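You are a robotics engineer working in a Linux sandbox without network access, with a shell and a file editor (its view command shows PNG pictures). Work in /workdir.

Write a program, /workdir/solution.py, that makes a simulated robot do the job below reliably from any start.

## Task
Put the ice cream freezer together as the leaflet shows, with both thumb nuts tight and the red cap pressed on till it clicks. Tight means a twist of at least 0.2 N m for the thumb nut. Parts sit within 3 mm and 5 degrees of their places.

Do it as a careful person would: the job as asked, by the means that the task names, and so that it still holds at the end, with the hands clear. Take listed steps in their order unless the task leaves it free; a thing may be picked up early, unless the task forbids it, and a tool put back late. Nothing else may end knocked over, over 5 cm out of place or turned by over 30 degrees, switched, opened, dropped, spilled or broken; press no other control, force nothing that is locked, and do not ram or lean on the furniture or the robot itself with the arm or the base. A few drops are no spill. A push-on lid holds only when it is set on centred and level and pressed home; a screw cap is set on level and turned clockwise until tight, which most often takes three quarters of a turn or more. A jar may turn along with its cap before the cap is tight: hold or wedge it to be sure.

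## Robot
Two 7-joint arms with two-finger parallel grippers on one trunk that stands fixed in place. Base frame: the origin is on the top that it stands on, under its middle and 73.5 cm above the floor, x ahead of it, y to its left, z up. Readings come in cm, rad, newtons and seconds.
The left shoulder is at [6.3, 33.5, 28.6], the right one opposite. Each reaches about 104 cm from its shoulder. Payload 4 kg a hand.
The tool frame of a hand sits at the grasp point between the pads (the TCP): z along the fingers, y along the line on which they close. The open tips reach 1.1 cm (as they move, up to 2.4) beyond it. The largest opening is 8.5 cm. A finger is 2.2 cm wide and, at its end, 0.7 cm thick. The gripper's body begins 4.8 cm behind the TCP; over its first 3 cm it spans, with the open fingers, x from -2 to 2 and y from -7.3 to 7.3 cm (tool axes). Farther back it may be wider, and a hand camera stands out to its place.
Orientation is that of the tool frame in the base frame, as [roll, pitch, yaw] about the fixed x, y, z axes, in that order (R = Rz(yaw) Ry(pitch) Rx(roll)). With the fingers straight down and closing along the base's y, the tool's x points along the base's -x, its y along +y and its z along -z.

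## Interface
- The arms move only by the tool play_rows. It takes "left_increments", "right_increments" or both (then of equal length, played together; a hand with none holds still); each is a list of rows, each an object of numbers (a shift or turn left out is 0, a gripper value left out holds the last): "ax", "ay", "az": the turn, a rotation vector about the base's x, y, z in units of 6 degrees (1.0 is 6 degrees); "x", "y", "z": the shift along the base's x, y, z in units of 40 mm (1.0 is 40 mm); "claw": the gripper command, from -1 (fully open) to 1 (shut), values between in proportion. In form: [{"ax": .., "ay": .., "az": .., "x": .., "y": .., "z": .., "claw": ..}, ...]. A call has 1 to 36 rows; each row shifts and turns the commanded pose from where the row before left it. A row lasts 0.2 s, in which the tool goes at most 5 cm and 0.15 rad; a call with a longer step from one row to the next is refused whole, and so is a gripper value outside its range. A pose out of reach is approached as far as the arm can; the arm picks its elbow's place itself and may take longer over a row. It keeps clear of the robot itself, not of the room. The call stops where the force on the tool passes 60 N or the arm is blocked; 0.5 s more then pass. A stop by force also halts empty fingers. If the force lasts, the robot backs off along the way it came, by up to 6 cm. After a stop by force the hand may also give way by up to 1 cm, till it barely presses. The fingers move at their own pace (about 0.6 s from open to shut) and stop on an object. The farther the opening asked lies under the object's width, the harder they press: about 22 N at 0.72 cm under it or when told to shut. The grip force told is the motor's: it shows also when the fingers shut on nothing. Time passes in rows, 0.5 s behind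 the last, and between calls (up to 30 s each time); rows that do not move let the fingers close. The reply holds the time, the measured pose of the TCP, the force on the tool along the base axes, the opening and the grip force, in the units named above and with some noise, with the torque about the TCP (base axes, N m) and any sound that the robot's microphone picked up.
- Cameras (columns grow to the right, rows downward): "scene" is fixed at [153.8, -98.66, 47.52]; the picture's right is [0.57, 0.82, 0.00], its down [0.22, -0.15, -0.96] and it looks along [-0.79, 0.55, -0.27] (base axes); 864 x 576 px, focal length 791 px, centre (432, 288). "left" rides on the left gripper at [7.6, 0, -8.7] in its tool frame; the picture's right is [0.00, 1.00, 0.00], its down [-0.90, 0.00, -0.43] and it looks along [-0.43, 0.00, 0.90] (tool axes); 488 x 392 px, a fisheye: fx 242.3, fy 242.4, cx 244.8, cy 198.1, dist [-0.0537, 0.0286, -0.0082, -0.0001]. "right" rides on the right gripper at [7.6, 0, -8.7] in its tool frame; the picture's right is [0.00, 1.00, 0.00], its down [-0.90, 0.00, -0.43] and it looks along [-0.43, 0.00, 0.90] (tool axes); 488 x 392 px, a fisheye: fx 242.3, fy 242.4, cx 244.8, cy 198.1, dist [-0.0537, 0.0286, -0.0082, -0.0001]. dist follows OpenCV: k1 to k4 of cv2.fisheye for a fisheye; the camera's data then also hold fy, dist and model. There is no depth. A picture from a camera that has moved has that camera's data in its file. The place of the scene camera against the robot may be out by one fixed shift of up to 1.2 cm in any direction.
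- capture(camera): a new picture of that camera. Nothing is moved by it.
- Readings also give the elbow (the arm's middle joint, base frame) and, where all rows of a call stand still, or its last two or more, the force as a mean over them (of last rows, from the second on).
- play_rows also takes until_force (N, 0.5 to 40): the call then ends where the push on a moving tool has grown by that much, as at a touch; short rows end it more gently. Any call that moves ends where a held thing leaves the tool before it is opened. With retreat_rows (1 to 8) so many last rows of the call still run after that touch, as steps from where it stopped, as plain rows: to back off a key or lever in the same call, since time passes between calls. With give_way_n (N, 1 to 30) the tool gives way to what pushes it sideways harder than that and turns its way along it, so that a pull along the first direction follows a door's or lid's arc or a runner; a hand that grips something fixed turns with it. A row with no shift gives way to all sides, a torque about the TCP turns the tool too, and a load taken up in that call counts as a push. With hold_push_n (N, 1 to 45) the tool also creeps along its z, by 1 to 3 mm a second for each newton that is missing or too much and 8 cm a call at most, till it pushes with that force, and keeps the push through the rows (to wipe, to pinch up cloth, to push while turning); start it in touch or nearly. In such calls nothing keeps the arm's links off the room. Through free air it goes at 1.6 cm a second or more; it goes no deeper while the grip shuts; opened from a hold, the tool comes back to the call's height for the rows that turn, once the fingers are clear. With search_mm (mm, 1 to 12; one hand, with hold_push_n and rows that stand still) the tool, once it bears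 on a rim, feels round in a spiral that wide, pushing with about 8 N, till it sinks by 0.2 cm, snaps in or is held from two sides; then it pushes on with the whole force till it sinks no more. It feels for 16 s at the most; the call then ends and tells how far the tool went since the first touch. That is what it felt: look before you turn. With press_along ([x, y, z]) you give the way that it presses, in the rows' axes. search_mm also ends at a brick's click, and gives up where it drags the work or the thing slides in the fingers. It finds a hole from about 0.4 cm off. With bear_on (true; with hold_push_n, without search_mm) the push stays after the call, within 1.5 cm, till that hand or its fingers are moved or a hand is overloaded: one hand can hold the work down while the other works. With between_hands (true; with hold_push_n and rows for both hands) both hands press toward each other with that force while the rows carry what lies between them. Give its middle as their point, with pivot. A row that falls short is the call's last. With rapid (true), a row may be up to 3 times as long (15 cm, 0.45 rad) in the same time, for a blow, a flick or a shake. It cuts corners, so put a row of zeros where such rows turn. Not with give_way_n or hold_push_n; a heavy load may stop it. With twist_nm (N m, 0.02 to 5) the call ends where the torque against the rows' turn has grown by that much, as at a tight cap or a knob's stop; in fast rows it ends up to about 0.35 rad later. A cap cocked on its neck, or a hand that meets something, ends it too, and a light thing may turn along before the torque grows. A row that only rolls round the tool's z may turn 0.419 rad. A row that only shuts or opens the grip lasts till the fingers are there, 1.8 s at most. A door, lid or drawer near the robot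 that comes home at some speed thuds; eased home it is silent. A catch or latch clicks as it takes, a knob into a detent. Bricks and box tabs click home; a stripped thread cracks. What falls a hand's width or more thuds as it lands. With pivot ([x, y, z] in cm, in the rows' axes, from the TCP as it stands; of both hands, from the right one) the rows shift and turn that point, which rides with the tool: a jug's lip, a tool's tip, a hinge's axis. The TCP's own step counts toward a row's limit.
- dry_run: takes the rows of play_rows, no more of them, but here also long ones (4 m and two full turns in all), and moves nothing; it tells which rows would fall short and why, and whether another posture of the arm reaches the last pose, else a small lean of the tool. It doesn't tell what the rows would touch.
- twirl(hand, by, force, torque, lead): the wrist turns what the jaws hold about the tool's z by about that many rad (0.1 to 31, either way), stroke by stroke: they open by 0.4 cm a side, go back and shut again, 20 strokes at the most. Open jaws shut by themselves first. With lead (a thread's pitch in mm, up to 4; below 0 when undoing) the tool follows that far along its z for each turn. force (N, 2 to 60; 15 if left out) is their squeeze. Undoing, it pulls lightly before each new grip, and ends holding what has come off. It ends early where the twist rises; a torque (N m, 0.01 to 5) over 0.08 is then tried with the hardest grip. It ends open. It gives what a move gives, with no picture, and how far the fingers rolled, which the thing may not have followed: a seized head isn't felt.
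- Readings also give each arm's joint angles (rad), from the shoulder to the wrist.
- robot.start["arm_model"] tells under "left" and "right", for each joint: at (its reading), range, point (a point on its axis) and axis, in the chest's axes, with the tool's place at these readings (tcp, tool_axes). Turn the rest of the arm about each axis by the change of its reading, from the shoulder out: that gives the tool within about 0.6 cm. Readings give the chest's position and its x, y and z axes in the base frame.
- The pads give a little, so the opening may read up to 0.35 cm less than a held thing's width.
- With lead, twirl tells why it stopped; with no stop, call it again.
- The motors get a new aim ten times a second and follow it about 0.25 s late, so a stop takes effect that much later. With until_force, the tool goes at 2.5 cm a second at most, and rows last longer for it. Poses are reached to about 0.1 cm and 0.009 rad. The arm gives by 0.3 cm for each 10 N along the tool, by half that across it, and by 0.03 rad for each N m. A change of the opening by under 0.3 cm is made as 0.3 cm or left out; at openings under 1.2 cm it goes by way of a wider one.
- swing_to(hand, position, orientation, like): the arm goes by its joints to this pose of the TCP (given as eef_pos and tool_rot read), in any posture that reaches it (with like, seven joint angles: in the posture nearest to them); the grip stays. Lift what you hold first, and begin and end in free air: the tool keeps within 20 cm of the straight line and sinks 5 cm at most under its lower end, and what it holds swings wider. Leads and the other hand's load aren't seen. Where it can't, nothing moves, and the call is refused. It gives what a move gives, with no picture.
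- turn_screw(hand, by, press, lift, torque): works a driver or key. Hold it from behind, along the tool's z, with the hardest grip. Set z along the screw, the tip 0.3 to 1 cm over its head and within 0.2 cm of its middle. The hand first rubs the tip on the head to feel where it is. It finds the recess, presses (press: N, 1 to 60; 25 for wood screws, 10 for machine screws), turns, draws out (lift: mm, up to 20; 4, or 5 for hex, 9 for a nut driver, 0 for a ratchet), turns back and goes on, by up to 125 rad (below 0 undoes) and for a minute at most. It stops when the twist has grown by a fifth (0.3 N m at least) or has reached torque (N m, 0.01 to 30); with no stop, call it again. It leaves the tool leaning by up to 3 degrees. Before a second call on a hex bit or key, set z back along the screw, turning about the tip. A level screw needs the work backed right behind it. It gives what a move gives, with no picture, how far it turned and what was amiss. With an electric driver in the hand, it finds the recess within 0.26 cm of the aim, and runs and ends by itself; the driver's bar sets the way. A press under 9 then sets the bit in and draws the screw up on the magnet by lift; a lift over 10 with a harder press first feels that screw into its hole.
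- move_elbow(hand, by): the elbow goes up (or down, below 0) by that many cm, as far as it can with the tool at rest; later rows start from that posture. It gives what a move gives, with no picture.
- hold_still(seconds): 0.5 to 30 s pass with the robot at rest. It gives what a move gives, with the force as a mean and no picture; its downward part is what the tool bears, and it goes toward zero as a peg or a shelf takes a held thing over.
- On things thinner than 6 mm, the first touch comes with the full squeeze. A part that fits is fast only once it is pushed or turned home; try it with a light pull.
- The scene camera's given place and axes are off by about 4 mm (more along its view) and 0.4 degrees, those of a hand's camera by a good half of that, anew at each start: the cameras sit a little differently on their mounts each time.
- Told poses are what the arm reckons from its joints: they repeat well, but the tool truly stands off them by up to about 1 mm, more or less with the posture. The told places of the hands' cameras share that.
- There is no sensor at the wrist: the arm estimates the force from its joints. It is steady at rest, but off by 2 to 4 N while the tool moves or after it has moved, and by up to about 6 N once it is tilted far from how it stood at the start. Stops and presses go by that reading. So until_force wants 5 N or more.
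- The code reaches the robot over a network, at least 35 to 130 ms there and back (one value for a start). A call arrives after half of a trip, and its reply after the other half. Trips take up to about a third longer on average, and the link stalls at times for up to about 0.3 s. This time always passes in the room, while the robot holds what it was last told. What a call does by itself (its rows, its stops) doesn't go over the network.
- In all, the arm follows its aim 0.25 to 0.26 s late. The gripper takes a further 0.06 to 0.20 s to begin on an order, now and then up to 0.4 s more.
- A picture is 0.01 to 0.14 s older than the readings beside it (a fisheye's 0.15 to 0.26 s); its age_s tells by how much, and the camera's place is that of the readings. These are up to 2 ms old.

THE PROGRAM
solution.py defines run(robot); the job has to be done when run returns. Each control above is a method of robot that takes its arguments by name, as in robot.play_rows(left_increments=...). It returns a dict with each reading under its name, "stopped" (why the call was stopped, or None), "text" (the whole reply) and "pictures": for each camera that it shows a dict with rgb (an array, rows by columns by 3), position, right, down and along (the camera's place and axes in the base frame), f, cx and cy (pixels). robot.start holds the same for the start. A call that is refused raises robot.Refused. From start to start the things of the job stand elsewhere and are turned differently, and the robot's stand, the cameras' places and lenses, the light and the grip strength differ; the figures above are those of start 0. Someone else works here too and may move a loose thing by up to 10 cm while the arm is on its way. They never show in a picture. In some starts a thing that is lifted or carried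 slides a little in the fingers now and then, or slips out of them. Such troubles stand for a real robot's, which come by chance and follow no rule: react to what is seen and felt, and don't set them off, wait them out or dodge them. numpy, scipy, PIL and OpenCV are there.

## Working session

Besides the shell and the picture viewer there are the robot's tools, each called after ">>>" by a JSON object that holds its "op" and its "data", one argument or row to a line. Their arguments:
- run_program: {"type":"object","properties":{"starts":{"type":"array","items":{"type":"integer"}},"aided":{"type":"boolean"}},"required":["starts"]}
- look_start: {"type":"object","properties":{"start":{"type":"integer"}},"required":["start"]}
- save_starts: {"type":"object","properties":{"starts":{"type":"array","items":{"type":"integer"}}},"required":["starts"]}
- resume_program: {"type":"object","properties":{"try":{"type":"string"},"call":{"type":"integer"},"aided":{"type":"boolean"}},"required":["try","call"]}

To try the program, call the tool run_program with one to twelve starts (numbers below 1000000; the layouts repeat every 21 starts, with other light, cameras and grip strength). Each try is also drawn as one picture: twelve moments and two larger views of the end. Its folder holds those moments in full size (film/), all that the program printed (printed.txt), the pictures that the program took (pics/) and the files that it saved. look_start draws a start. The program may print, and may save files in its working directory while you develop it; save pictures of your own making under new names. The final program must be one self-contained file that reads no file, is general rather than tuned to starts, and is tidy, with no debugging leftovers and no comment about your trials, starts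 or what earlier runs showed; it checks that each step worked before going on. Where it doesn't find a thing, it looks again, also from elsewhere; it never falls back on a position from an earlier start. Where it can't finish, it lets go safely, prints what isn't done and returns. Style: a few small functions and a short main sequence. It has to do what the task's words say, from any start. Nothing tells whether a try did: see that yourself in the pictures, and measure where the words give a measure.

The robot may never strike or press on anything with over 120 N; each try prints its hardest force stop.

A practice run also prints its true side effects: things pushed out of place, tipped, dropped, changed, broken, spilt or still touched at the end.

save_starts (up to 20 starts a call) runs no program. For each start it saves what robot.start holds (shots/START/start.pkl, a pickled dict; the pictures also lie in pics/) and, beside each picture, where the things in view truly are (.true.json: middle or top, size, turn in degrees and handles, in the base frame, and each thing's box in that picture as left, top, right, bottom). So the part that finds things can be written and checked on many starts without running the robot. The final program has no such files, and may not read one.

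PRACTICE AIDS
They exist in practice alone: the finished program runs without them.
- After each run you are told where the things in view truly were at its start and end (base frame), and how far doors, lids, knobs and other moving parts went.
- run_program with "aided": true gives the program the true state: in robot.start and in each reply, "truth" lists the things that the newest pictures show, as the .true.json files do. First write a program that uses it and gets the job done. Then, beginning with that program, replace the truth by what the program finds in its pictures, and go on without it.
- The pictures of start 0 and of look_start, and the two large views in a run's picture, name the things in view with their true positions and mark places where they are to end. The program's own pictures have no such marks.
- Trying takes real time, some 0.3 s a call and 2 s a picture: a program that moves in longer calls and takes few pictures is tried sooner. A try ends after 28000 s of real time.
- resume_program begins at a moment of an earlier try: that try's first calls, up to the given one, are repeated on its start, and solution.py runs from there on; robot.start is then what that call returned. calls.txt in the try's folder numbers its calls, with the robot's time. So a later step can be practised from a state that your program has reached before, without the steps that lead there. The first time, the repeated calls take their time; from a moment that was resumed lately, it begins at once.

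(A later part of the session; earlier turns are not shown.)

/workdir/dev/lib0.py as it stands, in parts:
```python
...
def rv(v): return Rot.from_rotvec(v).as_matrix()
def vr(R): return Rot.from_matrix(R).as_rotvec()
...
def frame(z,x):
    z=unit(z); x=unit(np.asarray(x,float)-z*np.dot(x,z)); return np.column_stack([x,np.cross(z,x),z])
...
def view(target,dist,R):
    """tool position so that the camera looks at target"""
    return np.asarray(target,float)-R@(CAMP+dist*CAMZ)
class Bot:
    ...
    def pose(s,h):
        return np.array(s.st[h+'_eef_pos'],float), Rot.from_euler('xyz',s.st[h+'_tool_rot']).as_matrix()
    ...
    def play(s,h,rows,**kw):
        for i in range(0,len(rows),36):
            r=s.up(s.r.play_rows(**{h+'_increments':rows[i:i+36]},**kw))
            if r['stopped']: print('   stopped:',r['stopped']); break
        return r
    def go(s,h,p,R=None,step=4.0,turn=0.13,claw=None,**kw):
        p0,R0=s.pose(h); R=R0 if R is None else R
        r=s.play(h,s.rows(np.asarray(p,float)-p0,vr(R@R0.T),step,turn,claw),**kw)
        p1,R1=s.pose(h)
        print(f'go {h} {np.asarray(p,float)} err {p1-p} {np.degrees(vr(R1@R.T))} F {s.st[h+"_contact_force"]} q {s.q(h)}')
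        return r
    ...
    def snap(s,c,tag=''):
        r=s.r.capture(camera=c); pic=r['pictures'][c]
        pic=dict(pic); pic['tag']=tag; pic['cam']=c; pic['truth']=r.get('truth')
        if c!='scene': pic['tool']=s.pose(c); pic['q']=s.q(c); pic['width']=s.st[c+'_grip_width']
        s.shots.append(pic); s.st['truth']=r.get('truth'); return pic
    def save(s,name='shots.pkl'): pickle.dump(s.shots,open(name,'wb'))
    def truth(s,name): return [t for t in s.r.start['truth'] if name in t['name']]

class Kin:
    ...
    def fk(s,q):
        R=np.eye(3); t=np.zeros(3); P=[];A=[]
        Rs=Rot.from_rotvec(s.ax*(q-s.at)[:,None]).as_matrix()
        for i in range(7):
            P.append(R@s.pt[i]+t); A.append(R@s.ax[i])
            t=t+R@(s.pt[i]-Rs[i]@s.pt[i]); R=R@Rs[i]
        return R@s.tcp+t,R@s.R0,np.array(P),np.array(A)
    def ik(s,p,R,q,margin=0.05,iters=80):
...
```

>>> {"op": "run_program", "data": {
  "starts": [0],
  "aided": true
}}

```text
start 0: the program ran to its end; ended at 21 s after 17 calls; force stops 0; side effects: none; picture: runs/006_start0/film.png
truly, at the start (base frame, cm): pine freezer tub middle [51.0, -17.0, 10.0], turned 0.0 degrees; cream can middle [31.0, -12.5, 7.3], turned 179.0 degrees; dasher middle [19.3, -13.5, 10.3], turned 28.0 degrees; can lid middle [19.0, -30.6, 2.4], turned -67.0 degrees; top bridge middle [75.2, -21.8, 2.3], turned -21.0 degrees; freezer crank middle [89.8, -37.0, 1.6], turned 66.0 degrees; thumb nut middle [37.9, -37.4, 2.0], turned -167.0 degrees; thumb nut middle [79.1, -37.0, 2.0], turned -47.0 degrees; crank cap middle [33.2, -28.8, 2.1], turned -40.0 degrees; leaflet middle [64.3, 14.0, 13.3], turned -12.0 degrees; blue pastry board middle [51.0, -21.0, 0.6], turned 0.0 degrees
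truly, at the end (base frame, cm): pine freezer tub middle [51.0, -17.0, 10.0], turned 0.0 degrees; cream can middle [31.0, -12.5, 7.3], turned 179.0 degrees; dasher middle [19.3, -13.5, 10.3], turned 28.0 degrees; can lid middle [19.0, -30.6, 2.4], turned -67.0 degrees; top bridge middle [75.2, -21.8, 2.3], turned -21.0 degrees; freezer crank middle [89.8, -37.0, 1.6], turned 66.0 degrees; thumb nut middle [37.9, -37.4, 2.0], turned -167.0 degrees; thumb nut middle [79.1, -37.0, 2.0], turned -47.0 degrees; crank cap middle [33.2, -28.8, 2.1], turned -40.0 degrees; leaflet middle [64.3, 14.0, 13.3], turned -12.0 degrees; mill crank middle [43.0, 45.9, 39.7], turned to 0.0 degrees (shut 0.0, open 360.0); blue pastry board middle [51.0, -21.0, 0.6], turned 0.0 degrees; hand coffee mill middle [43.0, 52.0, 26.5], turned -90.0 degrees; green cutting board middle [51.0, -11.5, -14.5], turned 0.0 degrees; mortar middle [71.0, 49.0, 20.3], turned 90.0 degrees
truly, parts that move: mill crank turns from 0 (shut) to 360 (open) degrees: 0 at the start, 0 to 0 on the way, 0 at the end
[[-0.18 -0.98  0.1 ]
 [-0.86  0.21  0.47]
 [-0.48  0.   -0.88]] [ 0.17  0.79 -0.59] [ 0.17  0.79 -0.59]
go left [40. 25. 42.] err [-0.11  0.09  0.02] [-0.17 -0.23 -0.13] F [2.3, 1.7, 1.1] q [ 0.11  0.09 -0.13  1.41  0.01  1.65  2.9 ]
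go right [ 50. -25.  38.] err [ 0.04 -0.12 -0.01] [0. 0. 0.] F [1.2, -0.1, -0.9] q [ 0.7   0.38  0.84  1.26 -0.28  1.62 -3.06]
swing right [61.18 -0.7  28.14] err [-0.03  0.04 -0.01] [-0.02 -0.08  0.14] q [ 0.27  0.63 -0.1   1.19 -0.4   1.09 -1.98] None
want [61.85  2.46 25.78]
go right [61.85  2.46 25.78] err [ 0.07 -0.09  0.  ] [-0.19  0.23 -0.18] F [1.6, 1.7, -4.3] q [ 0.33  0.69 -0.1   1.15 -0.4   1.05 -2.02]
want [51.47 16.16 22.53]
go right [51.47 16.16 22.53] err [-0.06  0.07 -0.  ] [ 0.22 -0.07 -0.23] F [1.5, 1.8, -2.3] q [ 0.65  0.66 -0.06  1.31 -0.37  0.8  -2.26]
want [61.25 14.09 22.53]
go right [61.25 14.09 22.53] err [-0.01 -0.01  0.02] [ 0.16 -0.06  0.4 ] F [0.7, 0.8, -2.2] q [ 0.53  0.83 -0.05  0.98 -0.38  1.01 -2.18]
want [70.05 12.21 22.53]
go right [70.05 12.21 22.53] err [ 0.03 -0.01 -0.12] [-0.26 -0.13 -0.2 ] F [0.7, 1.4, -3.5] q [ 0.46  1.07 -0.02  0.48 -0.38  1.28 -2.2 ]
want [76.49  8.82 21.51]
go right [76.49  8.82 21.51] err [-2.83  1.4   0.43] [-0.17 -0.25 -0.25] F [1.7, 1.7, -1.2] q [ 0.42  1.27 -0.01  0.05 -0.38  1.52 -2.24]
want [70.62  5.25 15.04]
go right [70.62  5.25 15.04] err [ 0.02  0.06 -0.09] [ 0.34  0.21 -0.06] F [3.1, 1.7, -2.2] q [ 0.34  1.02 -0.08  0.83 -0.4   1.04 -1.99]
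want [54.97  8.58 15.04]
go right [54.97  8.58 15.04] err [ 0.07 -0.08  0.04] [ 0.21 -0.38  0.  ] F [1.5, 2.1, -1.9] q [ 0.46  0.72 -0.13  1.48 -0.46  0.65 -1.99]
```

```bash
cd /workdir; cat > tools/mont.py <<'E'
import sys,cv2,numpy as np,glob
# usage: mont.py out scale cols rot files...
out,sc,cols,rot=sys.argv[1],float(sys.argv[2]),int(sys.argv[3]),int(sys.argv[4])
ims=[]
for f in sys.argv[5:]:
    im=cv2.imread(f)
    if rot: im=im[::-1,::-1].copy()
    im=cv2.resize(im,None,fx=sc,fy=sc,interpolation=cv2.INTER_CUBIC if sc>1 else cv2.INTER_AREA)
    cv2.putText(im,f.split('/')[-1][:-4],(4,14),0,0.5,(0,255,255),1)
    ims.append(im)
H=max(i.shape[0] for i in ims);W=max(i.shape[1] for i in ims)
ims=[cv2.copyMakeBorder(i,0,H-i.shape[0],0,W-i.shape[1],0) for i in ims]
while len(ims)%cols: ims.append(np.zeros_like(ims[0]))
cv2.imwrite(out,np.vstack([np.hstack(ims[i:i+cols]) for i in range(0,len(ims),cols)]))
E
ls runs/006_start0/pics/*.png; python3 tools/mont.py tmp/a.png 2 2 1 $(ls runs/006_start0/pics/*right.png | sed -n '3,6p');  python3 tools/mont.py tmp/b.png 2 2 1 $(ls runs/006_start0/pics/*right.png | sed -n '2p;7,8p')
```

```text
runs/006_start0/pics/000_left.png
runs/006_start0/pics/000_right.png
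runs/006_start0/pics/000_scene.png
runs/006_start0/pics/007_right.png
runs/006_start0/pics/009_right.png
runs/006_start0/pics/011_right.png
runs/006_start0/pics/013_right.png
runs/006_start0/pics/016_right.png
runs/006_start0/pics/018_right.png
runs/006_start0/pics/020_right.png
```

View /workdir/tmp/a.png

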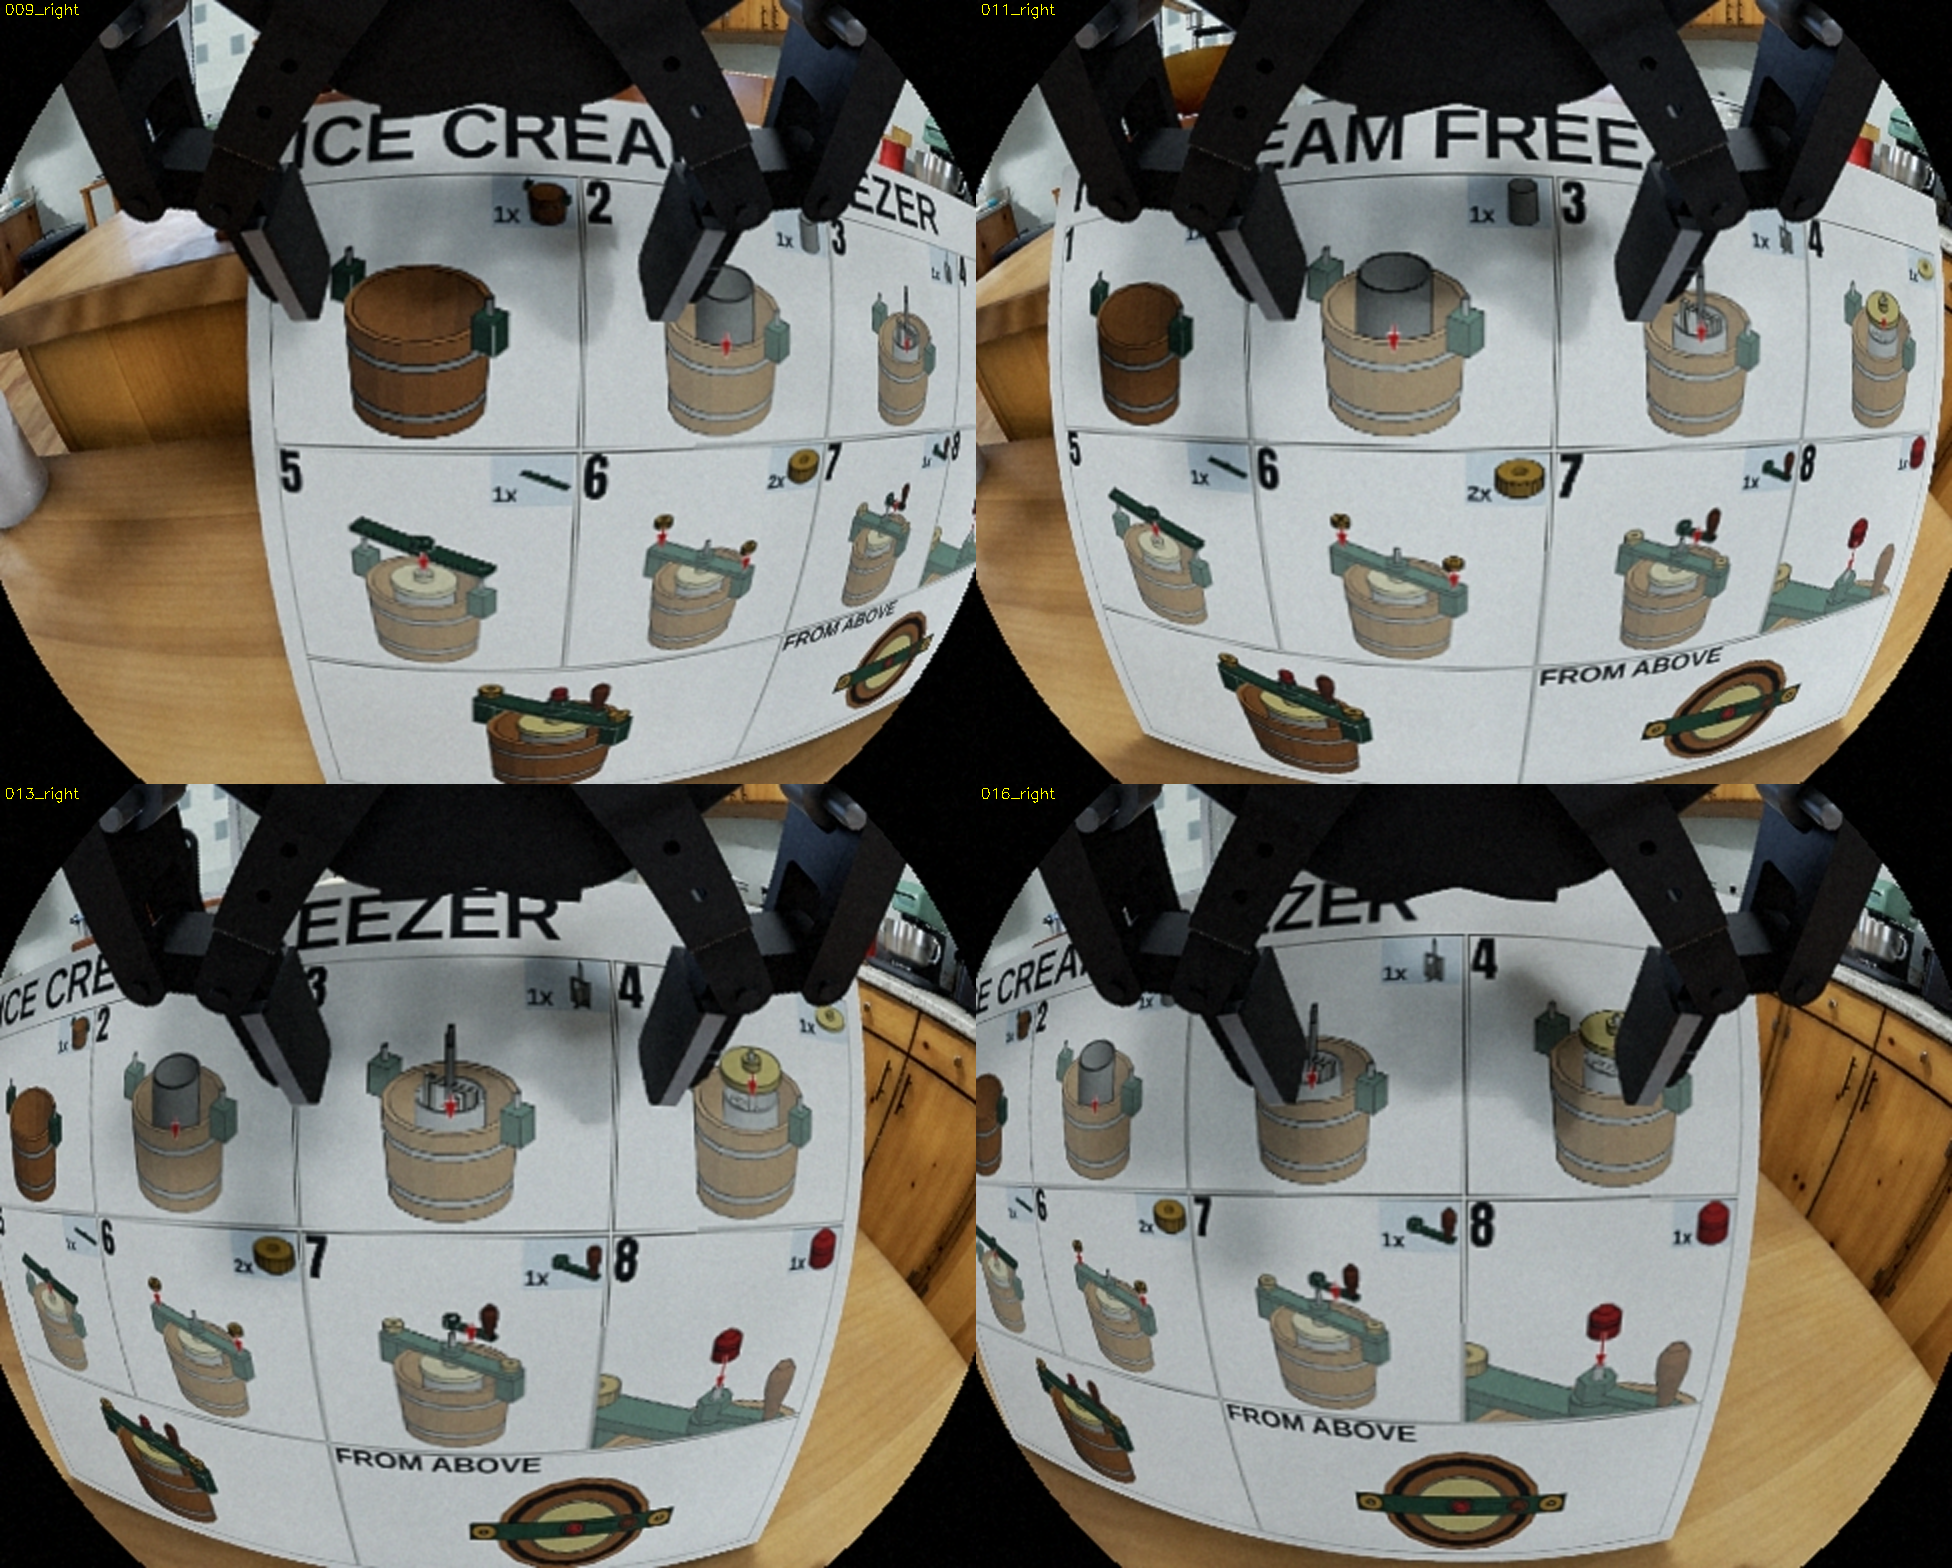

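View /workdir/tmp/b.png

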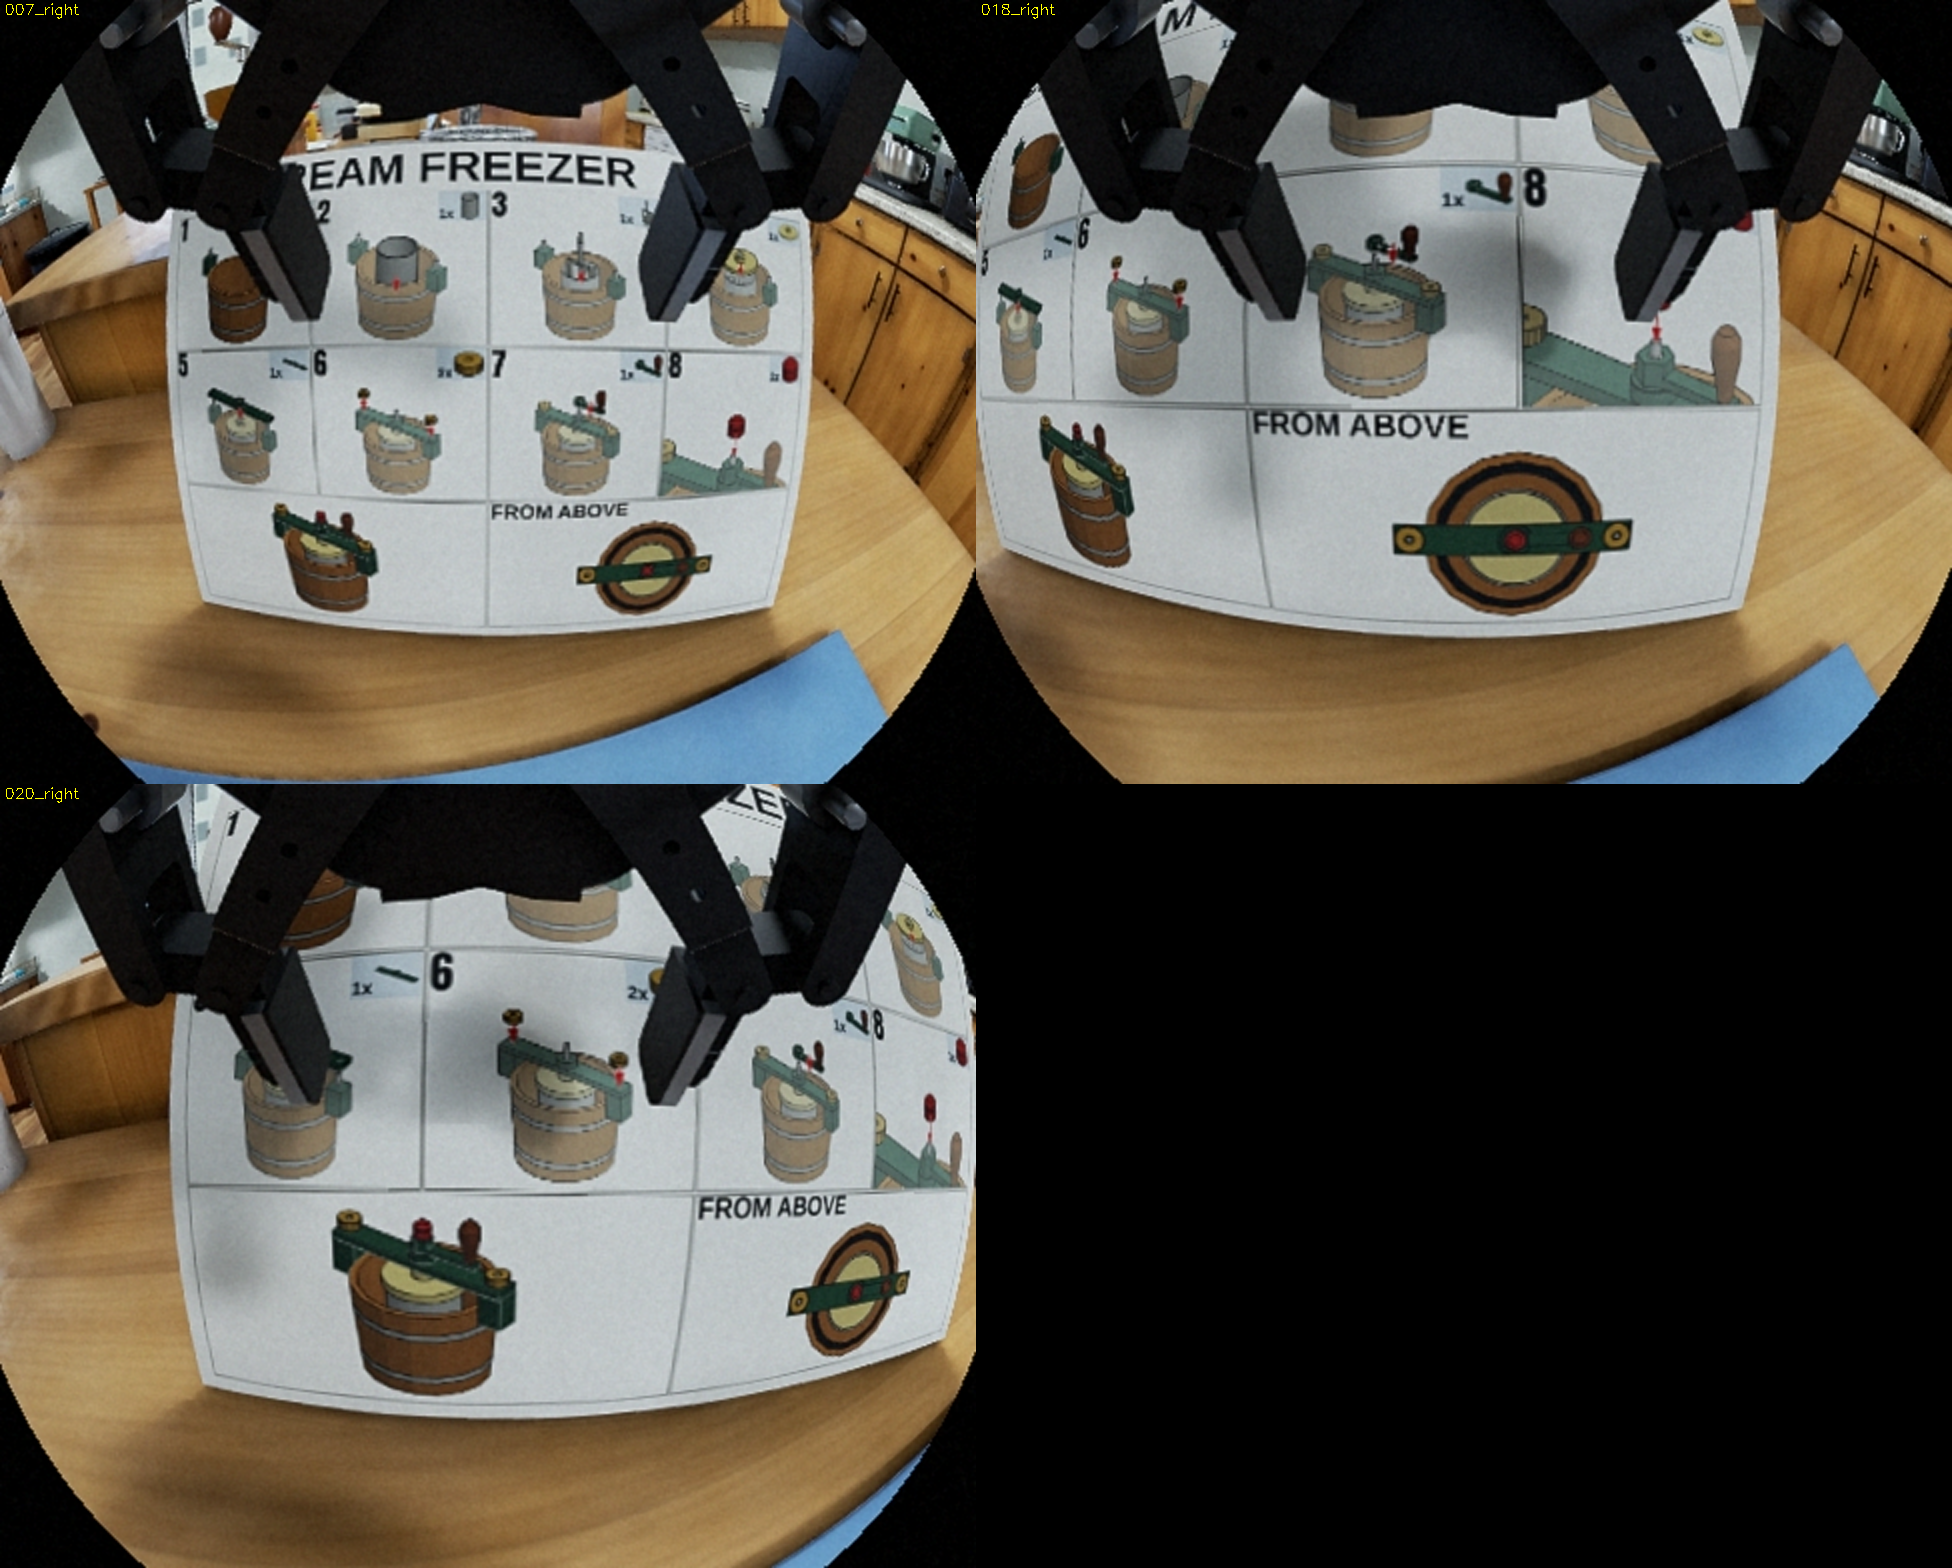

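```bash
cd /workdir; cat >> dev/lib0.py <<'E'

def solve(b,h,p,R):
    k=Kin(b.r.start,h); sh=k.pt[1]
    best=None
    q0=b.q(h)
    az=np.arctan2(p[1]-sh[1],p[0]-sh[0])*(1 if h=='right' else -1)
    for q7 in (-2.2,0,2.2):
        q=k.ik(np.asarray(p,float),R,[az,0.6,0,1.3,0,1.3,q7])
        if q is not None:
            c=abs(q[2])+abs(q[4])+3*max(0,abs(q[6])-2.8)
            if best is None or c<best[0]: best=(c,q)
    return None if best is None else best[1]
def travel(b,h,p,R,step=4.5,turn=0.14,claw=None,**kw):
    p=np.asarray(p,float); p0,R0=b.pose(h); q0=b.q(h); q1=solve(b,h,p,R)
    if q1 is None: print('no IK',p); return None
    ax=np.cross(R0[:,2],R[:,2]); sw=ax/max(np.linalg.norm(ax),1e-9)*np.arctan2(np.linalg.norm(ax),R0[:,2]@R[:,2])
    M=R0.T@rv(sw).T@R; spin=np.arctan2(M[1,0],M[0,0])
    k=Kin(b.r.start,h)
    # spin along the joint path
    tot=0; Rp=k.fk(q0)[1]
    for t in np.linspace(0,1,21)[1:]:
        Rn=k.fk(q0+(q1-q0)*t)[1]; tot+=vr(Rp.T@Rn)[2]; Rp=Rn
    spin+=2*np.pi*np.round((tot-spin)/2/np.pi)
    n=max(1,int(np.ceil(max(np.linalg.norm(p-p0)/step,np.hypot(np.linalg.norm(sw),spin)/turn))))
    rows=[];Rp=R0
    for i in range(1,n+1):
        Rn=rv(sw*i/n)@R0@rv([0,0,spin*i/n])
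        rows+=b.rows((p-p0)/n,vr(Rn@Rp.T),9,9,claw); Rp=Rn
    r=b.play(h,rows,**kw)
    p1,R1=b.pose(h)
    print(f'travel {h} {p} err {p1-p} {np.degrees(vr(R1@R.T))} F {b.st[h+"_contact_force"]} q {b.q(h)} plan {q1}')
    return r
def cam_pose(target,dist,azim,elev):
    """camera at azim/elev (deg) from target, upright picture (camera above the tool)"""
    a,e=np.radians(azim),np.radians(elev)
    n=np.array([np.cos(a)*np.cos(e),np.sin(a)*np.cos(e),np.sin(e)])
    up=np.array([-np.cos(a)*np.sin(e),-np.sin(a)*np.sin(e),np.cos(e)])
    R=frame(-n,-up)@rv([0,np.radians(25.4),0])
    return view(target,dist,R),R
E
cat > solution.py <<'E'
import sys; sys.path.insert(0,'/workdir/dev')
from lib0 import *
def run(robot):
    b=Bot(robot)
    T=lambda n,i=0: np.array(b.truth(n)[i]['centre'])
    b.go('left',[35,30,42])
    h='right'
    b.go(h,[35,-45,36])
    def tour(name,c,dist,views,safe=30):
        for az,el in views:
            p,R=cam_pose(c,dist,az,el)
            if solve(b,h,p,R) is None: print('skip',name,az,el); continue
            p0,R0=b.pose(h)
            if p0[2]<safe: b.go(h,[p0[0],p0[1],safe])
            travel(b,h,[p[0],p[1],max(p[2],safe)],R); b.go(h,p,R)
            b.snap(h,name)
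    try:
        tub=T('tub')
        tour('tub',tub+[0,0,3],24,[(-90,64),(-90,89),(90,64),(0,64),(-140,50)])
        tour('tubin',tub+[0,0,-7],26,[(-90,80),(-60,89)])
        tour('stud',tub+[-10,0,7],15,[(-90,60),(-60,45)])
        tour('can',T('can')+[0,0,3],20,[(-90,89),(-100,55)])
        tour('dashtop',T('dasher')+[0,0,8],14,[(-90,89),(-60,55),(-30,55),(90,45)])
        tour('lid',T('lid'),16,[(-60,89),(-60,55)])
        tour('cap',T('cap'),14.5,[(-90,89),(-90,50)])
        tour('nut',T('nut'),14.5,[(-90,89),(-90,50)])
        tour('bridge',T('bridge'),19,[(-90,89),(-110,60)])
        tour('crank',T('crank'),17,[(-120,89),(-110,60),(-150,50)])
    except Exception as e: print(repr(e))
    b.save()
E
```

```text
(no output)
```

>>> {"op": "run_program", "data": {
  "starts": [9],
  "aided": true
}}

```text
start 9: the program ran to its end; ended at 118 s after 91 calls; force stops 1, the hardest at 95 N; side effects: none; picture: runs/007_start9/film.png
truly, at the start (base frame, cm): pine freezer tub middle [51.2, -17.1, 10.0], turned 0.0 degrees; cream can middle [32.2, -20.7, 7.3], turned 0.0 degrees; dasher middle [29.6, -9.6, 10.3], turned -29.0 degrees; can lid middle [30.9, -32.6, 2.4], turned 75.0 degrees; top bridge middle [76.8, -19.6, 2.3], turned 170.0 degrees; freezer crank middle [77.9, -31.7, 4.1], turned -134.0 degrees; thumb nut middle [48.4, -36.9, 2.0], turned 162.0 degrees; thumb nut middle [63.3, -34.7, 2.0], turned 159.0 degrees; crank cap middle [40.1, -28.6, 2.1], turned -119.0 degrees; leaflet middle [75.1, 11.9, 13.3], turned 1.0 degrees; blue pastry board middle [51.2, -21.1, 0.6], turned 0.0 degrees
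truly, at the end (base frame, cm): pine freezer tub middle [52.0, -16.1, 10.0], turned 4.0 degrees; cream can middle [32.1, -20.7, 7.3], turned 0.0 degrees; dasher middle [29.6, -9.6, 10.3], turned -29.0 degrees; can lid middle [30.9, -32.6, 2.4], turned 75.0 degrees; top bridge middle [76.8, -19.6, 2.3], turned 170.0 degrees; freezer crank middle [77.9, -31.7, 4.1], turned -134.0 degrees; thumb nut middle [48.4, -36.9, 2.0], turned 162.0 degrees; thumb nut middle [63.3, -34.7, 2.0], turned 159.0 degrees; crank cap middle [40.1, -28.6, 2.1], turned -119.0 degrees; mill crank middle [43.0, 45.9, 39.7], turned to 0.0 degrees (shut 0.0, open 360.0); blue pastry board middle [51.2, -21.1, 0.6], turned 0.0 degrees; hand coffee mill middle [43.0, 52.0, 26.5], turned -90.0 degrees; leaflet middle [75.1, 11.9, 13.3], turned 1.0 degrees
truly, parts that move: mill crank turns from 0 (shut) to 360 (open) degrees: 0 at the start, 0 to 0 on the way, 0 at the end; grounds drawer slides from 0 (shut) to 80 (open) mm: -0 at the start, -0 to -0 on the way, -0 at the end
6 -0.16 -0.23] F [-0.5, 1.1, 0.5] q [-0.16  0.31 -0.88  1.69  0.54  1.48 -2.4 ]
travel right [ 40.1  -28.37  30.  ] err [ 0.04  0.03 -0.04] [-0.1  -0.2   0.17] F [1.9, -0.4, -0.8] q [-0.88  0.2  -0.93  1.78 -0.1   1.23 -1.58] plan [-0.24  0.12 -0.16  1.8  -0.25  1.26 -1.41]
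go right [ 40.1  -28.37   6.71] err [-0.06  0.04 -0.07] [ 0.07  0.31 -0.33] F [-0.8, -1.0, 2.4] q [-0.55  0.62 -0.63  2.17  0.21  0.46 -1.75]
go right [ 40.04 -28.33  30.  ] err [-0.06 -0.04  0.07] [-0.17 -0.29  0.1 ] F [1.2, 0.2, 0.9] q [-0.87  0.19 -0.91  1.78 -0.11  1.23 -1.57]
travel right [ 48.4  -33.82  30.  ] err [0.11 0.03 0.01] [ 0.39  0.34 -0.28] F [-1.5, 0.6, 0.3] q [-0.22  0.45 -0.73  1.52  0.65  1.53 -2.18] plan [ 0.24  0.35 -0.04  1.55  0.43  1.39 -1.96]
go right [ 48.4  -33.82   5.44] err [-0.02 -0.08 -0.01] [ 0.39 -0.45  0.02] F [-1.3, -0.6, 4.1] q [-0.1   0.8  -0.56  1.87  0.98  1.01 -2.65]
go right [ 48.38 -33.9   30.  ] err [-0.09  0.08  0.05] [-0.46  0.11  0.07] F [-3.0, 2.0, -0.6] q [-0.22  0.44 -0.74  1.54  0.67  1.52 -2.19]
travel right [ 48.4  -36.67  30.  ] err [0.01 0.03 0.03] [-0.1  -0.09  0.19] F [-0.5, 0.2, -0.1] q [-0.85  0.47 -0.91  1.49  0.12  1.35 -1.6 ] plan [-0.44  0.34 -0.24  1.51 -0.17  1.36 -1.32]
go right [ 48.4  -36.67   6.61] err [ 0.05  0.02 -0.11] [0.01 0.2  0.15] F [0.3, -0.7, 1.7] q [-0.72  0.79 -0.71  1.84  0.35  0.72 -1.68]
skip bridge -90 89
go right [ 48.45 -36.65  30.  ] err [-0.03 -0.06  0.07] [-0.23 -0.29  0.04] F [-0.9, -1.4, -0.8] q [-0.85  0.47 -0.91  1.49  0.12  1.35 -1.59]
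no IK [ 76.38 -20.75  30.  ]
go right [ 76.38 -20.75  10.7 ] err [ 0.03 -0.02  0.14] [ 0.12  0.05 -0.46] F [-0.5, 1.0, 0.7] q [ 0.04  1.22 -0.5   0.46  0.39  1.46 -2.18]
skip crank -120 89
go right [ 76.41 -20.77  30.  ] err [-0.14 -0.02 -9.82] [ 0.06 -0.34 -0.08] F [-0.7, -0.7, 0.9] q [ 0.12  1.23 -0.45  0.09  0.37  1.78 -2.11]
no IK [ 77.82 -31.91  30.  ]
go right [ 77.82 -31.91  10.76] err [-0.06  0.12  0.07] [0.27 0.12 0.18] F [-0.6, -0.9, 2.1] q [-0.09  1.25 -0.45  0.37  0.35  1.52 -1.98]
go right [ 77.76 -31.79  30.  ] err [ -0.21   0.01 -11.66] [-0.14 -0.39  0.02] F [0.8, -0.5, 1.3] q [-0.02  1.29 -0.42  0.02  0.34  1.8  -1.93]
travel right [ 76.71 -32.39  30.  ] err [ 0.03 -0.01 -0.1 ] [-0.02  0.11 -0.22] F [0.4, 0.8, -1.0] q [-0.14  0.93 -0.42  0.48  0.23  1.53 -2.68] plan [-0.04  0.9   0.07  0.5  -0.2   1.53 -2.56]
go right [ 76.71 -32.39  10.62] err [0.01 0.01 0.13] [ 0.08 -0.1  -0.11] F [-0.5, -0.3, 2.4] q [-0.21  1.01 -0.41  0.96  0.26  0.99 -2.71]
```

```bash
cd /workdir; cut -c1-200 runs/007_start9/printed.txt | head -50; python3 - <<'E'
import pickle,cv2
S=pickle.load(open('/workdir/runs/007_start9/shots.pkl','rb'))
for i,s in enumerate(S):
    cv2.imwrite(f'/workdir/tmp/s{i:02d}_{s["tag"]}.png',s['rgb'][...,::-1]); print(i,s['tag'],end='; ')
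E
python3 tools/mont.py tmp/a.png 1.3 3 1 tmp/s0[0-8]_*.png
```

```text
go left [35. 30. 42.] err [ 0.08 -0.05 -0.01] [0. 0. 0.] F [-0.4, -0.1, 0.7] q [-0.2  -0.04 -0.28  1.54 -0.01  1.65  3.06]
go right [ 35. -45.  36.] err [-0.03 -0.09 -0.01] [ 0.06 -0.    0.  ] F [-1.0, -0.1, 0.0] q [-1.29  0.04 -0.92  1.67  0.03  1.45 -2.77]
travel right [ 51.2  -19.92  30.  ] err [ 0.01  0.07 -0.06] [ 0.09  0.09 -0.01] F [-0.6, 0.2, -0.1] q [-0.36  0.66 -1.19  1.36  0.59  1.51 -2.35] plan [ 0.21  0.4  -0.09  1.38  0.03  1.36 -1.87]
go right [ 51.2  -19.92  25.96] err [ 0.   -0.03  0.04] [-0.08 -0.09 -0.18] F [0.8, -0.5, 0.6] q [-0.37  0.69 -1.18  1.45  0.63  1.41 -2.39]
go right [ 51.2  -19.95  30.  ] err [-0.02  0.1   0.04] [-0.11  0.    0.11] F [-1.3, -0.1, 0.8] q [-0.35  0.65 -1.18  1.36  0.59  1.51 -2.35]
travel right [ 51.2  -14.18  30.  ] err [ 0.03 -0.02  0.02] [ 0.11  0.08 -0.11] F [-2.6, 1.1, -1.1] q [ 0.2   0.77 -0.92  1.09  0.82  1.88 -2.52] plan [ 0.63  0.61  0.04  1.12  0.33  1.66 -2.17]
go right [ 51.2  -14.18  25.93] err [ 0.01  0.   -0.05] [ 0.11  0.08 -0.05] F [-2.3, 0.9, 1.4] q [ 0.22  0.77 -0.82  1.19  0.78  1.75 -2.55]
go right [ 51.21 -14.18  30.  ] err [ 0.01 -0.03  0.07] [0.17 0.   0.11] F [-2.1, 0.7, -1.0] q [ 0.24  0.73 -0.81  1.1   0.76  1.84 -2.48]
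travel right [ 51.2  -14.28  30.  ] err [ 0.03  0.1  -0.01] [ 0.31  0.21 -0.05] F [0.7, -1.8, 0.6] q [-0.23  0.93 -1.6   1.27  0.96  1.78  0.45] plan [ 0.55  0.45  0.24  1.31 -0.1   1.4   1.26]
go right [ 51.2  -14.28  25.96] err [ 0.   -0.06 -0.01] [-0.03 -0.09  0.01] F [0.8, -0.9, 1.6] q [-0.25  0.97 -1.57  1.38  0.98  1.69  0.42]
go right [ 51.2  -14.34  30.  ] err [-0.03  0.01  0.02] [0.11 0.13 0.11] F [0.8, 0.8, -1.5] q [-0.23  0.92 -1.59  1.28  0.95  1.77  0.46]
travel right [ 54.02 -17.1   30.  ] err [0.12 0.03 0.04] [ 0.02  0.2  -0.34] F [0.7, 0.5, -0.6] q [-0.24  0.79 -1.27  1.2   0.74  1.64 -0.86] plan [ 0.36  0.49  0.08  1.23 -0.04  1.43 -0.29]
go right [ 54.02 -17.1   25.96] err [-0.12  0.04 -0.05] [-0.21 -0.2   0.4 ] F [-0.6, -0.3, 0.6] q [-0.26  0.81 -1.24  1.31  0.76  1.53 -0.89]
go right [ 53.9  -17.06  30.  ] err [0.07 0.02 0.09] [ 0.   -0.11 -0.  ] F [0.0, -0.6, 1.7] q [-0.25  0.78 -1.27  1.21  0.74  1.63 -0.86]
travel right [ 46.7  -20.87  30.  ] err [ 0.08 -0.02  0.02] [-0.02 -0.55 -0.13] F [0.7, -1.2, 0.2] q [-0.54  0.23 -0.9   1.75  0.11  1.   -2.82] plan [ 0.24  0.14  0.05  1.77 -0.15  1.02 -2.57]
go right [ 46.7  -20.87  24.89] err [-0.03  0.12 -0.05] [ 0.24  0.19 -0.12] F [1.0, -1.9, 0.4] q [-0.48  0.29 -0.85  1.86  0.16  0.85 -2.86]
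go right [ 46.67 -20.75  30.  ] err [-0.04 -0.11  0.03] [-0.17 -0.14  0.06] F [1.1, -1.5, -0.8] q [-0.55  0.23 -0.91  1.75  0.11  1.01 -2.82]
travel right [ 51.2  -16.59  30.  ] err [ 0.03 -0.03  0.  ] [-0.01  0.09  0.08] F [-2.4, 0.8, 1.0] q [ 0.06  0.65 -0.85  1.21  0.65  1.68 -2.41] plan [ 0.5   0.51  0.    1.24  0.24  1.53 -2.09]
go right [ 51.2  -16.59  18.2 ] err [ 0.   -0.02  0.04] [-0.18  0.09 -0.21] F [-0.6, -1.0, -0.1] q [ 0.05  0.76 -0.82  1.44  0.73  1.42 -2.56]
go right [ 51.2  -16.61  30.  ] err [0.01 0.04 0.01] [ 0.17 -0.    0.06] F [0.2, 0.3, -0.7] q [ 0.06  0.65 -0.86  1.21  0.66  1.69 -2.42]
travel right [ 49.76 -14.6   30.  ] err [ 0.03  0.03 -0.07] [-0.15  0.13  0.33] F [-1.6, -0.8, 0.4] q [ 0.13  0.59 -0.94  1.4   0.84  1.61 -2.14] plan [ 0.63  0.43 -0.06  1.42  0.45  1.38 -1.84]
go right [ 49.76 -14.6   17.93] err [-0.06 -0.03 -0.01] [-0.03 -0.53 -0.59] F [-2.3, -0.9, 1.0] q [ 0.14  0.73 -0.88  1.62  0.96  1.38 -2.37]
go right [ 49.7  -14.63  30.  ] err [-0.02  0.02  0.08] [0.07 0.46 0.23] F [-0.6, 2.2, 0.0] q [ 0.13  0.59 -0.93  1.4   0.83  1.61 -2.14]
travel right [ 41.2  -16.32  30.  ] err [0.11 0.   0.04] [-0.19 -0.43 -0.05] F [-0.3, 0.1, 2.1] q [-0.43  0.37 -1.12  1.65  0.29  1.28 -2.31] plan [ 0.32  0.19 -0.07  1.67 -0.06  1.25 -1.94]
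go right [ 41.2  -16.32  21.93] err [-0.06 -0.03 -0.04] [0.27 0.38 0.02] F [1.0, 0.2, 0.6] q [-0.37  0.47 -1.05  1.83  0.38  1.06 -2.38]
go right [ 41.14 -16.35  30.  ] err [ 0.02 -0.02  0.06] [ 0.06 -0.17 -0.01] F [-1.0, 0.5, 0.7] q [-0.44  0.38 -1.13  1.65  0.28  1.28 -2.3 ]
travel right [ 41.46 -17.55  30.  ] err [-0.01  0.   -0.03] [ 0.09 -0.17  0.06] F [0.9, 0.3, 1.2] q [-0.65  0.6  -1.34  1.6   0.25  1.35 -1.72] plan [-0.04  0.29 -0.25  1.61 -0.26  1.37 -1.19]
go right [ 41.46 -17.55  21.96] err [-0.02 -0.04 -0.07] [-0.1   0.17 -0.03] F [1.7, 0.4, 1.8] q [-0.61  0.69 -1.25  1.76  0.34  1.15 -1.75]
go right [ 41.44 -17.59  30.  ] err [0.06 0.   0.16] [ 0.01 -0.25 -0.08] F [1.1, -0.7, -0.1] q [-0.65  0.6  -1.34  1.59  0.26  1.36 -1.73]
travel right [ 32.2  -17.71  30.  ] err [-0.02 -0.03 -0.12] [-0.07  0.19  0.13] F [-0.5, 0.1, 0.5] q [ 0.1   0.37 -0.97  1.7   0.49  1.64 -2.74] plan [ 0.83  0.22  0.02  1.73  0.28  1.52 -2.44]
go right [ 32.2  -17.71  19.23] err [-0.02 -0.02 -0.  ] [-0.18  0.29 -0.32] F [-1.8, 1.7, 0.3] q [ 0.23  0.49 -0.81  1.9   0.57  1.35 -2.88]
go right [ 32.18 -17.73  30.  ] err [-0.02  0.05  0.13] [ 0.29 -0.11  0.05] F [-0.9, 0.7, 0.0] q [ 0.16  0.33 -0.87  1.7   0.46  1.62 -2.7 ]
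travel right [ 31.76 -23.18  30.  ] err [ 0.04  0.02 -0.07] [-0.12 -0.18  0.16] F [0.8, 0.7, 0.1] q [-0.35 -0.11 -0.47  1.99 -0.22  1.21 -1.79] plan [ 0.15 -0.11 -0.03  2.   -0.17  1.2  -1.87]
go right [ 31.76 -23.18  19.38] err [-0.06 -0.03 -0.03] [-0.28  0.26  0.05] F [1.3, -0.7, 2.3] q [-0.3   0.06 -0.51  2.24 -0.17  0.8  -1.84]
go right [ 31.7  -23.21  30.  ] err [0.01 0.01 0.01] [ 0.07 -0.24 -0.38] F [-0.7, -0.3, 0.8] q [-0.33 -0.11 -0.46  1.99 -0.22  1.21 -1.8 ]
travel right [29.6  -6.51 30.  ] err [ 0.07  0.   -0.04] [-0.01 -0.03  0.12] F [-1.4, 0.1, 1.1] q [ 0.53  0.5  -0.79  1.47  0.46  1.74 -2.92] plan [ 1.11  0.38  0.12  1.49  0.18  1.63 -2.58]
go right [29.6  -6.51 21.24] err [0.02 0.02 0.01] [-0.01  0.19  0.02] F [-1.5, 2.6, 0.3] q [ 0.67  0.54 -0.53  1.64  0.41  1.46 -2.9 ]
go right [29.62 -6.49 30.  ] err [-0.06 -0.03  0.05] [ 0.4  -0.1   0.05] F [-2.3, 1.2, -1.9] q [ 0.67  0.43 -0.53  1.48  0.36  1.69 -2.81]
travel right [29.14 -8.8  30.  ] err [-0.03 -0.03 -0.1 ] [-0.24  0.23  0.12] F [0.5, -0.2, 0.9] q [-0.14  0.13 -0.88  1.81 -0.07  1.22 -1.76] plan [ 0.54  0.07 -0.11  1.83 -0.17  1.23 -1.65]
go right [29.14 -8.8  22.46] err [0.05 0.04 0.05] [-0.19 -0.07  0.19] F [1.6, 1.0, 2.2] q [-0.06  0.24 -0.84  1.98  0.02  0.96 -1.83]
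go right [29.19 -8.76 30.  ] err [-0.03 -0.04  0.05] [ 0.08 -0.36 -0.17] F [0.7, 0.0, 1.2] q [-0.12  0.12 -0.85  1.81 -0.07  1.21 -1.75]
travel right [28.8  -9.14 30.  ] err [ 0.09  0.03 -0.03] [ 0.01  0.42 -0.05] F [0.2, 0.9, 0.9] q [-0.14  0.23 -0.97  1.75  0.02  1.31 -1.35] plan [ 0.46  0.12 -0.22  1.77 -0.13  1.31 -1.17]
go right [28.8  -9.14 22.46] err [ 0.01 -0.06  0.01] [-0.19  0.07 -0.16] F [-0.8, -0.6, 2.1] q [-0.06  0.32 -0.91  1.92  0.1   1.06 -1.41]
go right [28.81 -9.2  30.  ] err [-0.07 -0.03 -0.03] [ 0.05 -0.36 -0.04] F [0.9, -0.3, 0.1] q [-0.15  0.21 -0.97  1.76  0.02  1.3  -1.34]
travel right [29.6  -9.78 30.  ] err [0.02 0.13 0.  ] [0.   0.09 0.38] F [-1.0, -0.1, 1.1] q [ 0.15  0.61 -1.35  1.59  0.61  1.77  0.02] plan [ 0.83  0.28 -0.17  1.62  0.23  1.54  0.53]
go right [29.6  -9.78 22.56] err [-0.06 -0.04 -0.02] [ 0.   -0.03 -0.21] F [-1.5, 0.5, 1.8] q [ 0.18  0.7  -1.28  1.75  0.68  1.59 -0.07]
skip lid -60 89
go right [29.54 -9.82 30.  ] err [-0.02  0.02  0.01] [ 0.29 -0.06 -0.04] F [-0.9, 1.7, -0.2] q [ 0.14  0.61 -1.35  1.6   0.6   1.76  0.02]
travel right [ 31.01 -32.8   30.  ] err [0.05 0.01 0.01] [ 0.43  0.22 -0.22] F [0.0, -0.2, 0.9] q [-1.17 -0.03 -0.96  1.92 -0.16  1.36 -0.8 ] plan [ 0.03 -0.05  0.18  1.95 -0.12  1.35 -0.86]
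go right [ 31.01 -32.8    8.2 ] err [-0.05  0.04 -0.07] [-0.03  0.22  0.1 ] F [0.0, -0.4, 0.9] q [-0.71  0.5  -0.73  2.34  0.37  0.54 -1.34]
0 tub; 1 tub; 2 tub; 3 tub; 4 tub; 5 tubin; 6 tubin; 7 stud; 8 stud; 9 can; 10 can; 11 dashtop; 12 dashtop; 13 dashtop; 14 dashtop; 15 lid; 16 cap; 17 cap; 18 nut; 19 nut; 20 bridge; 21 crank; 22 crank; 
```

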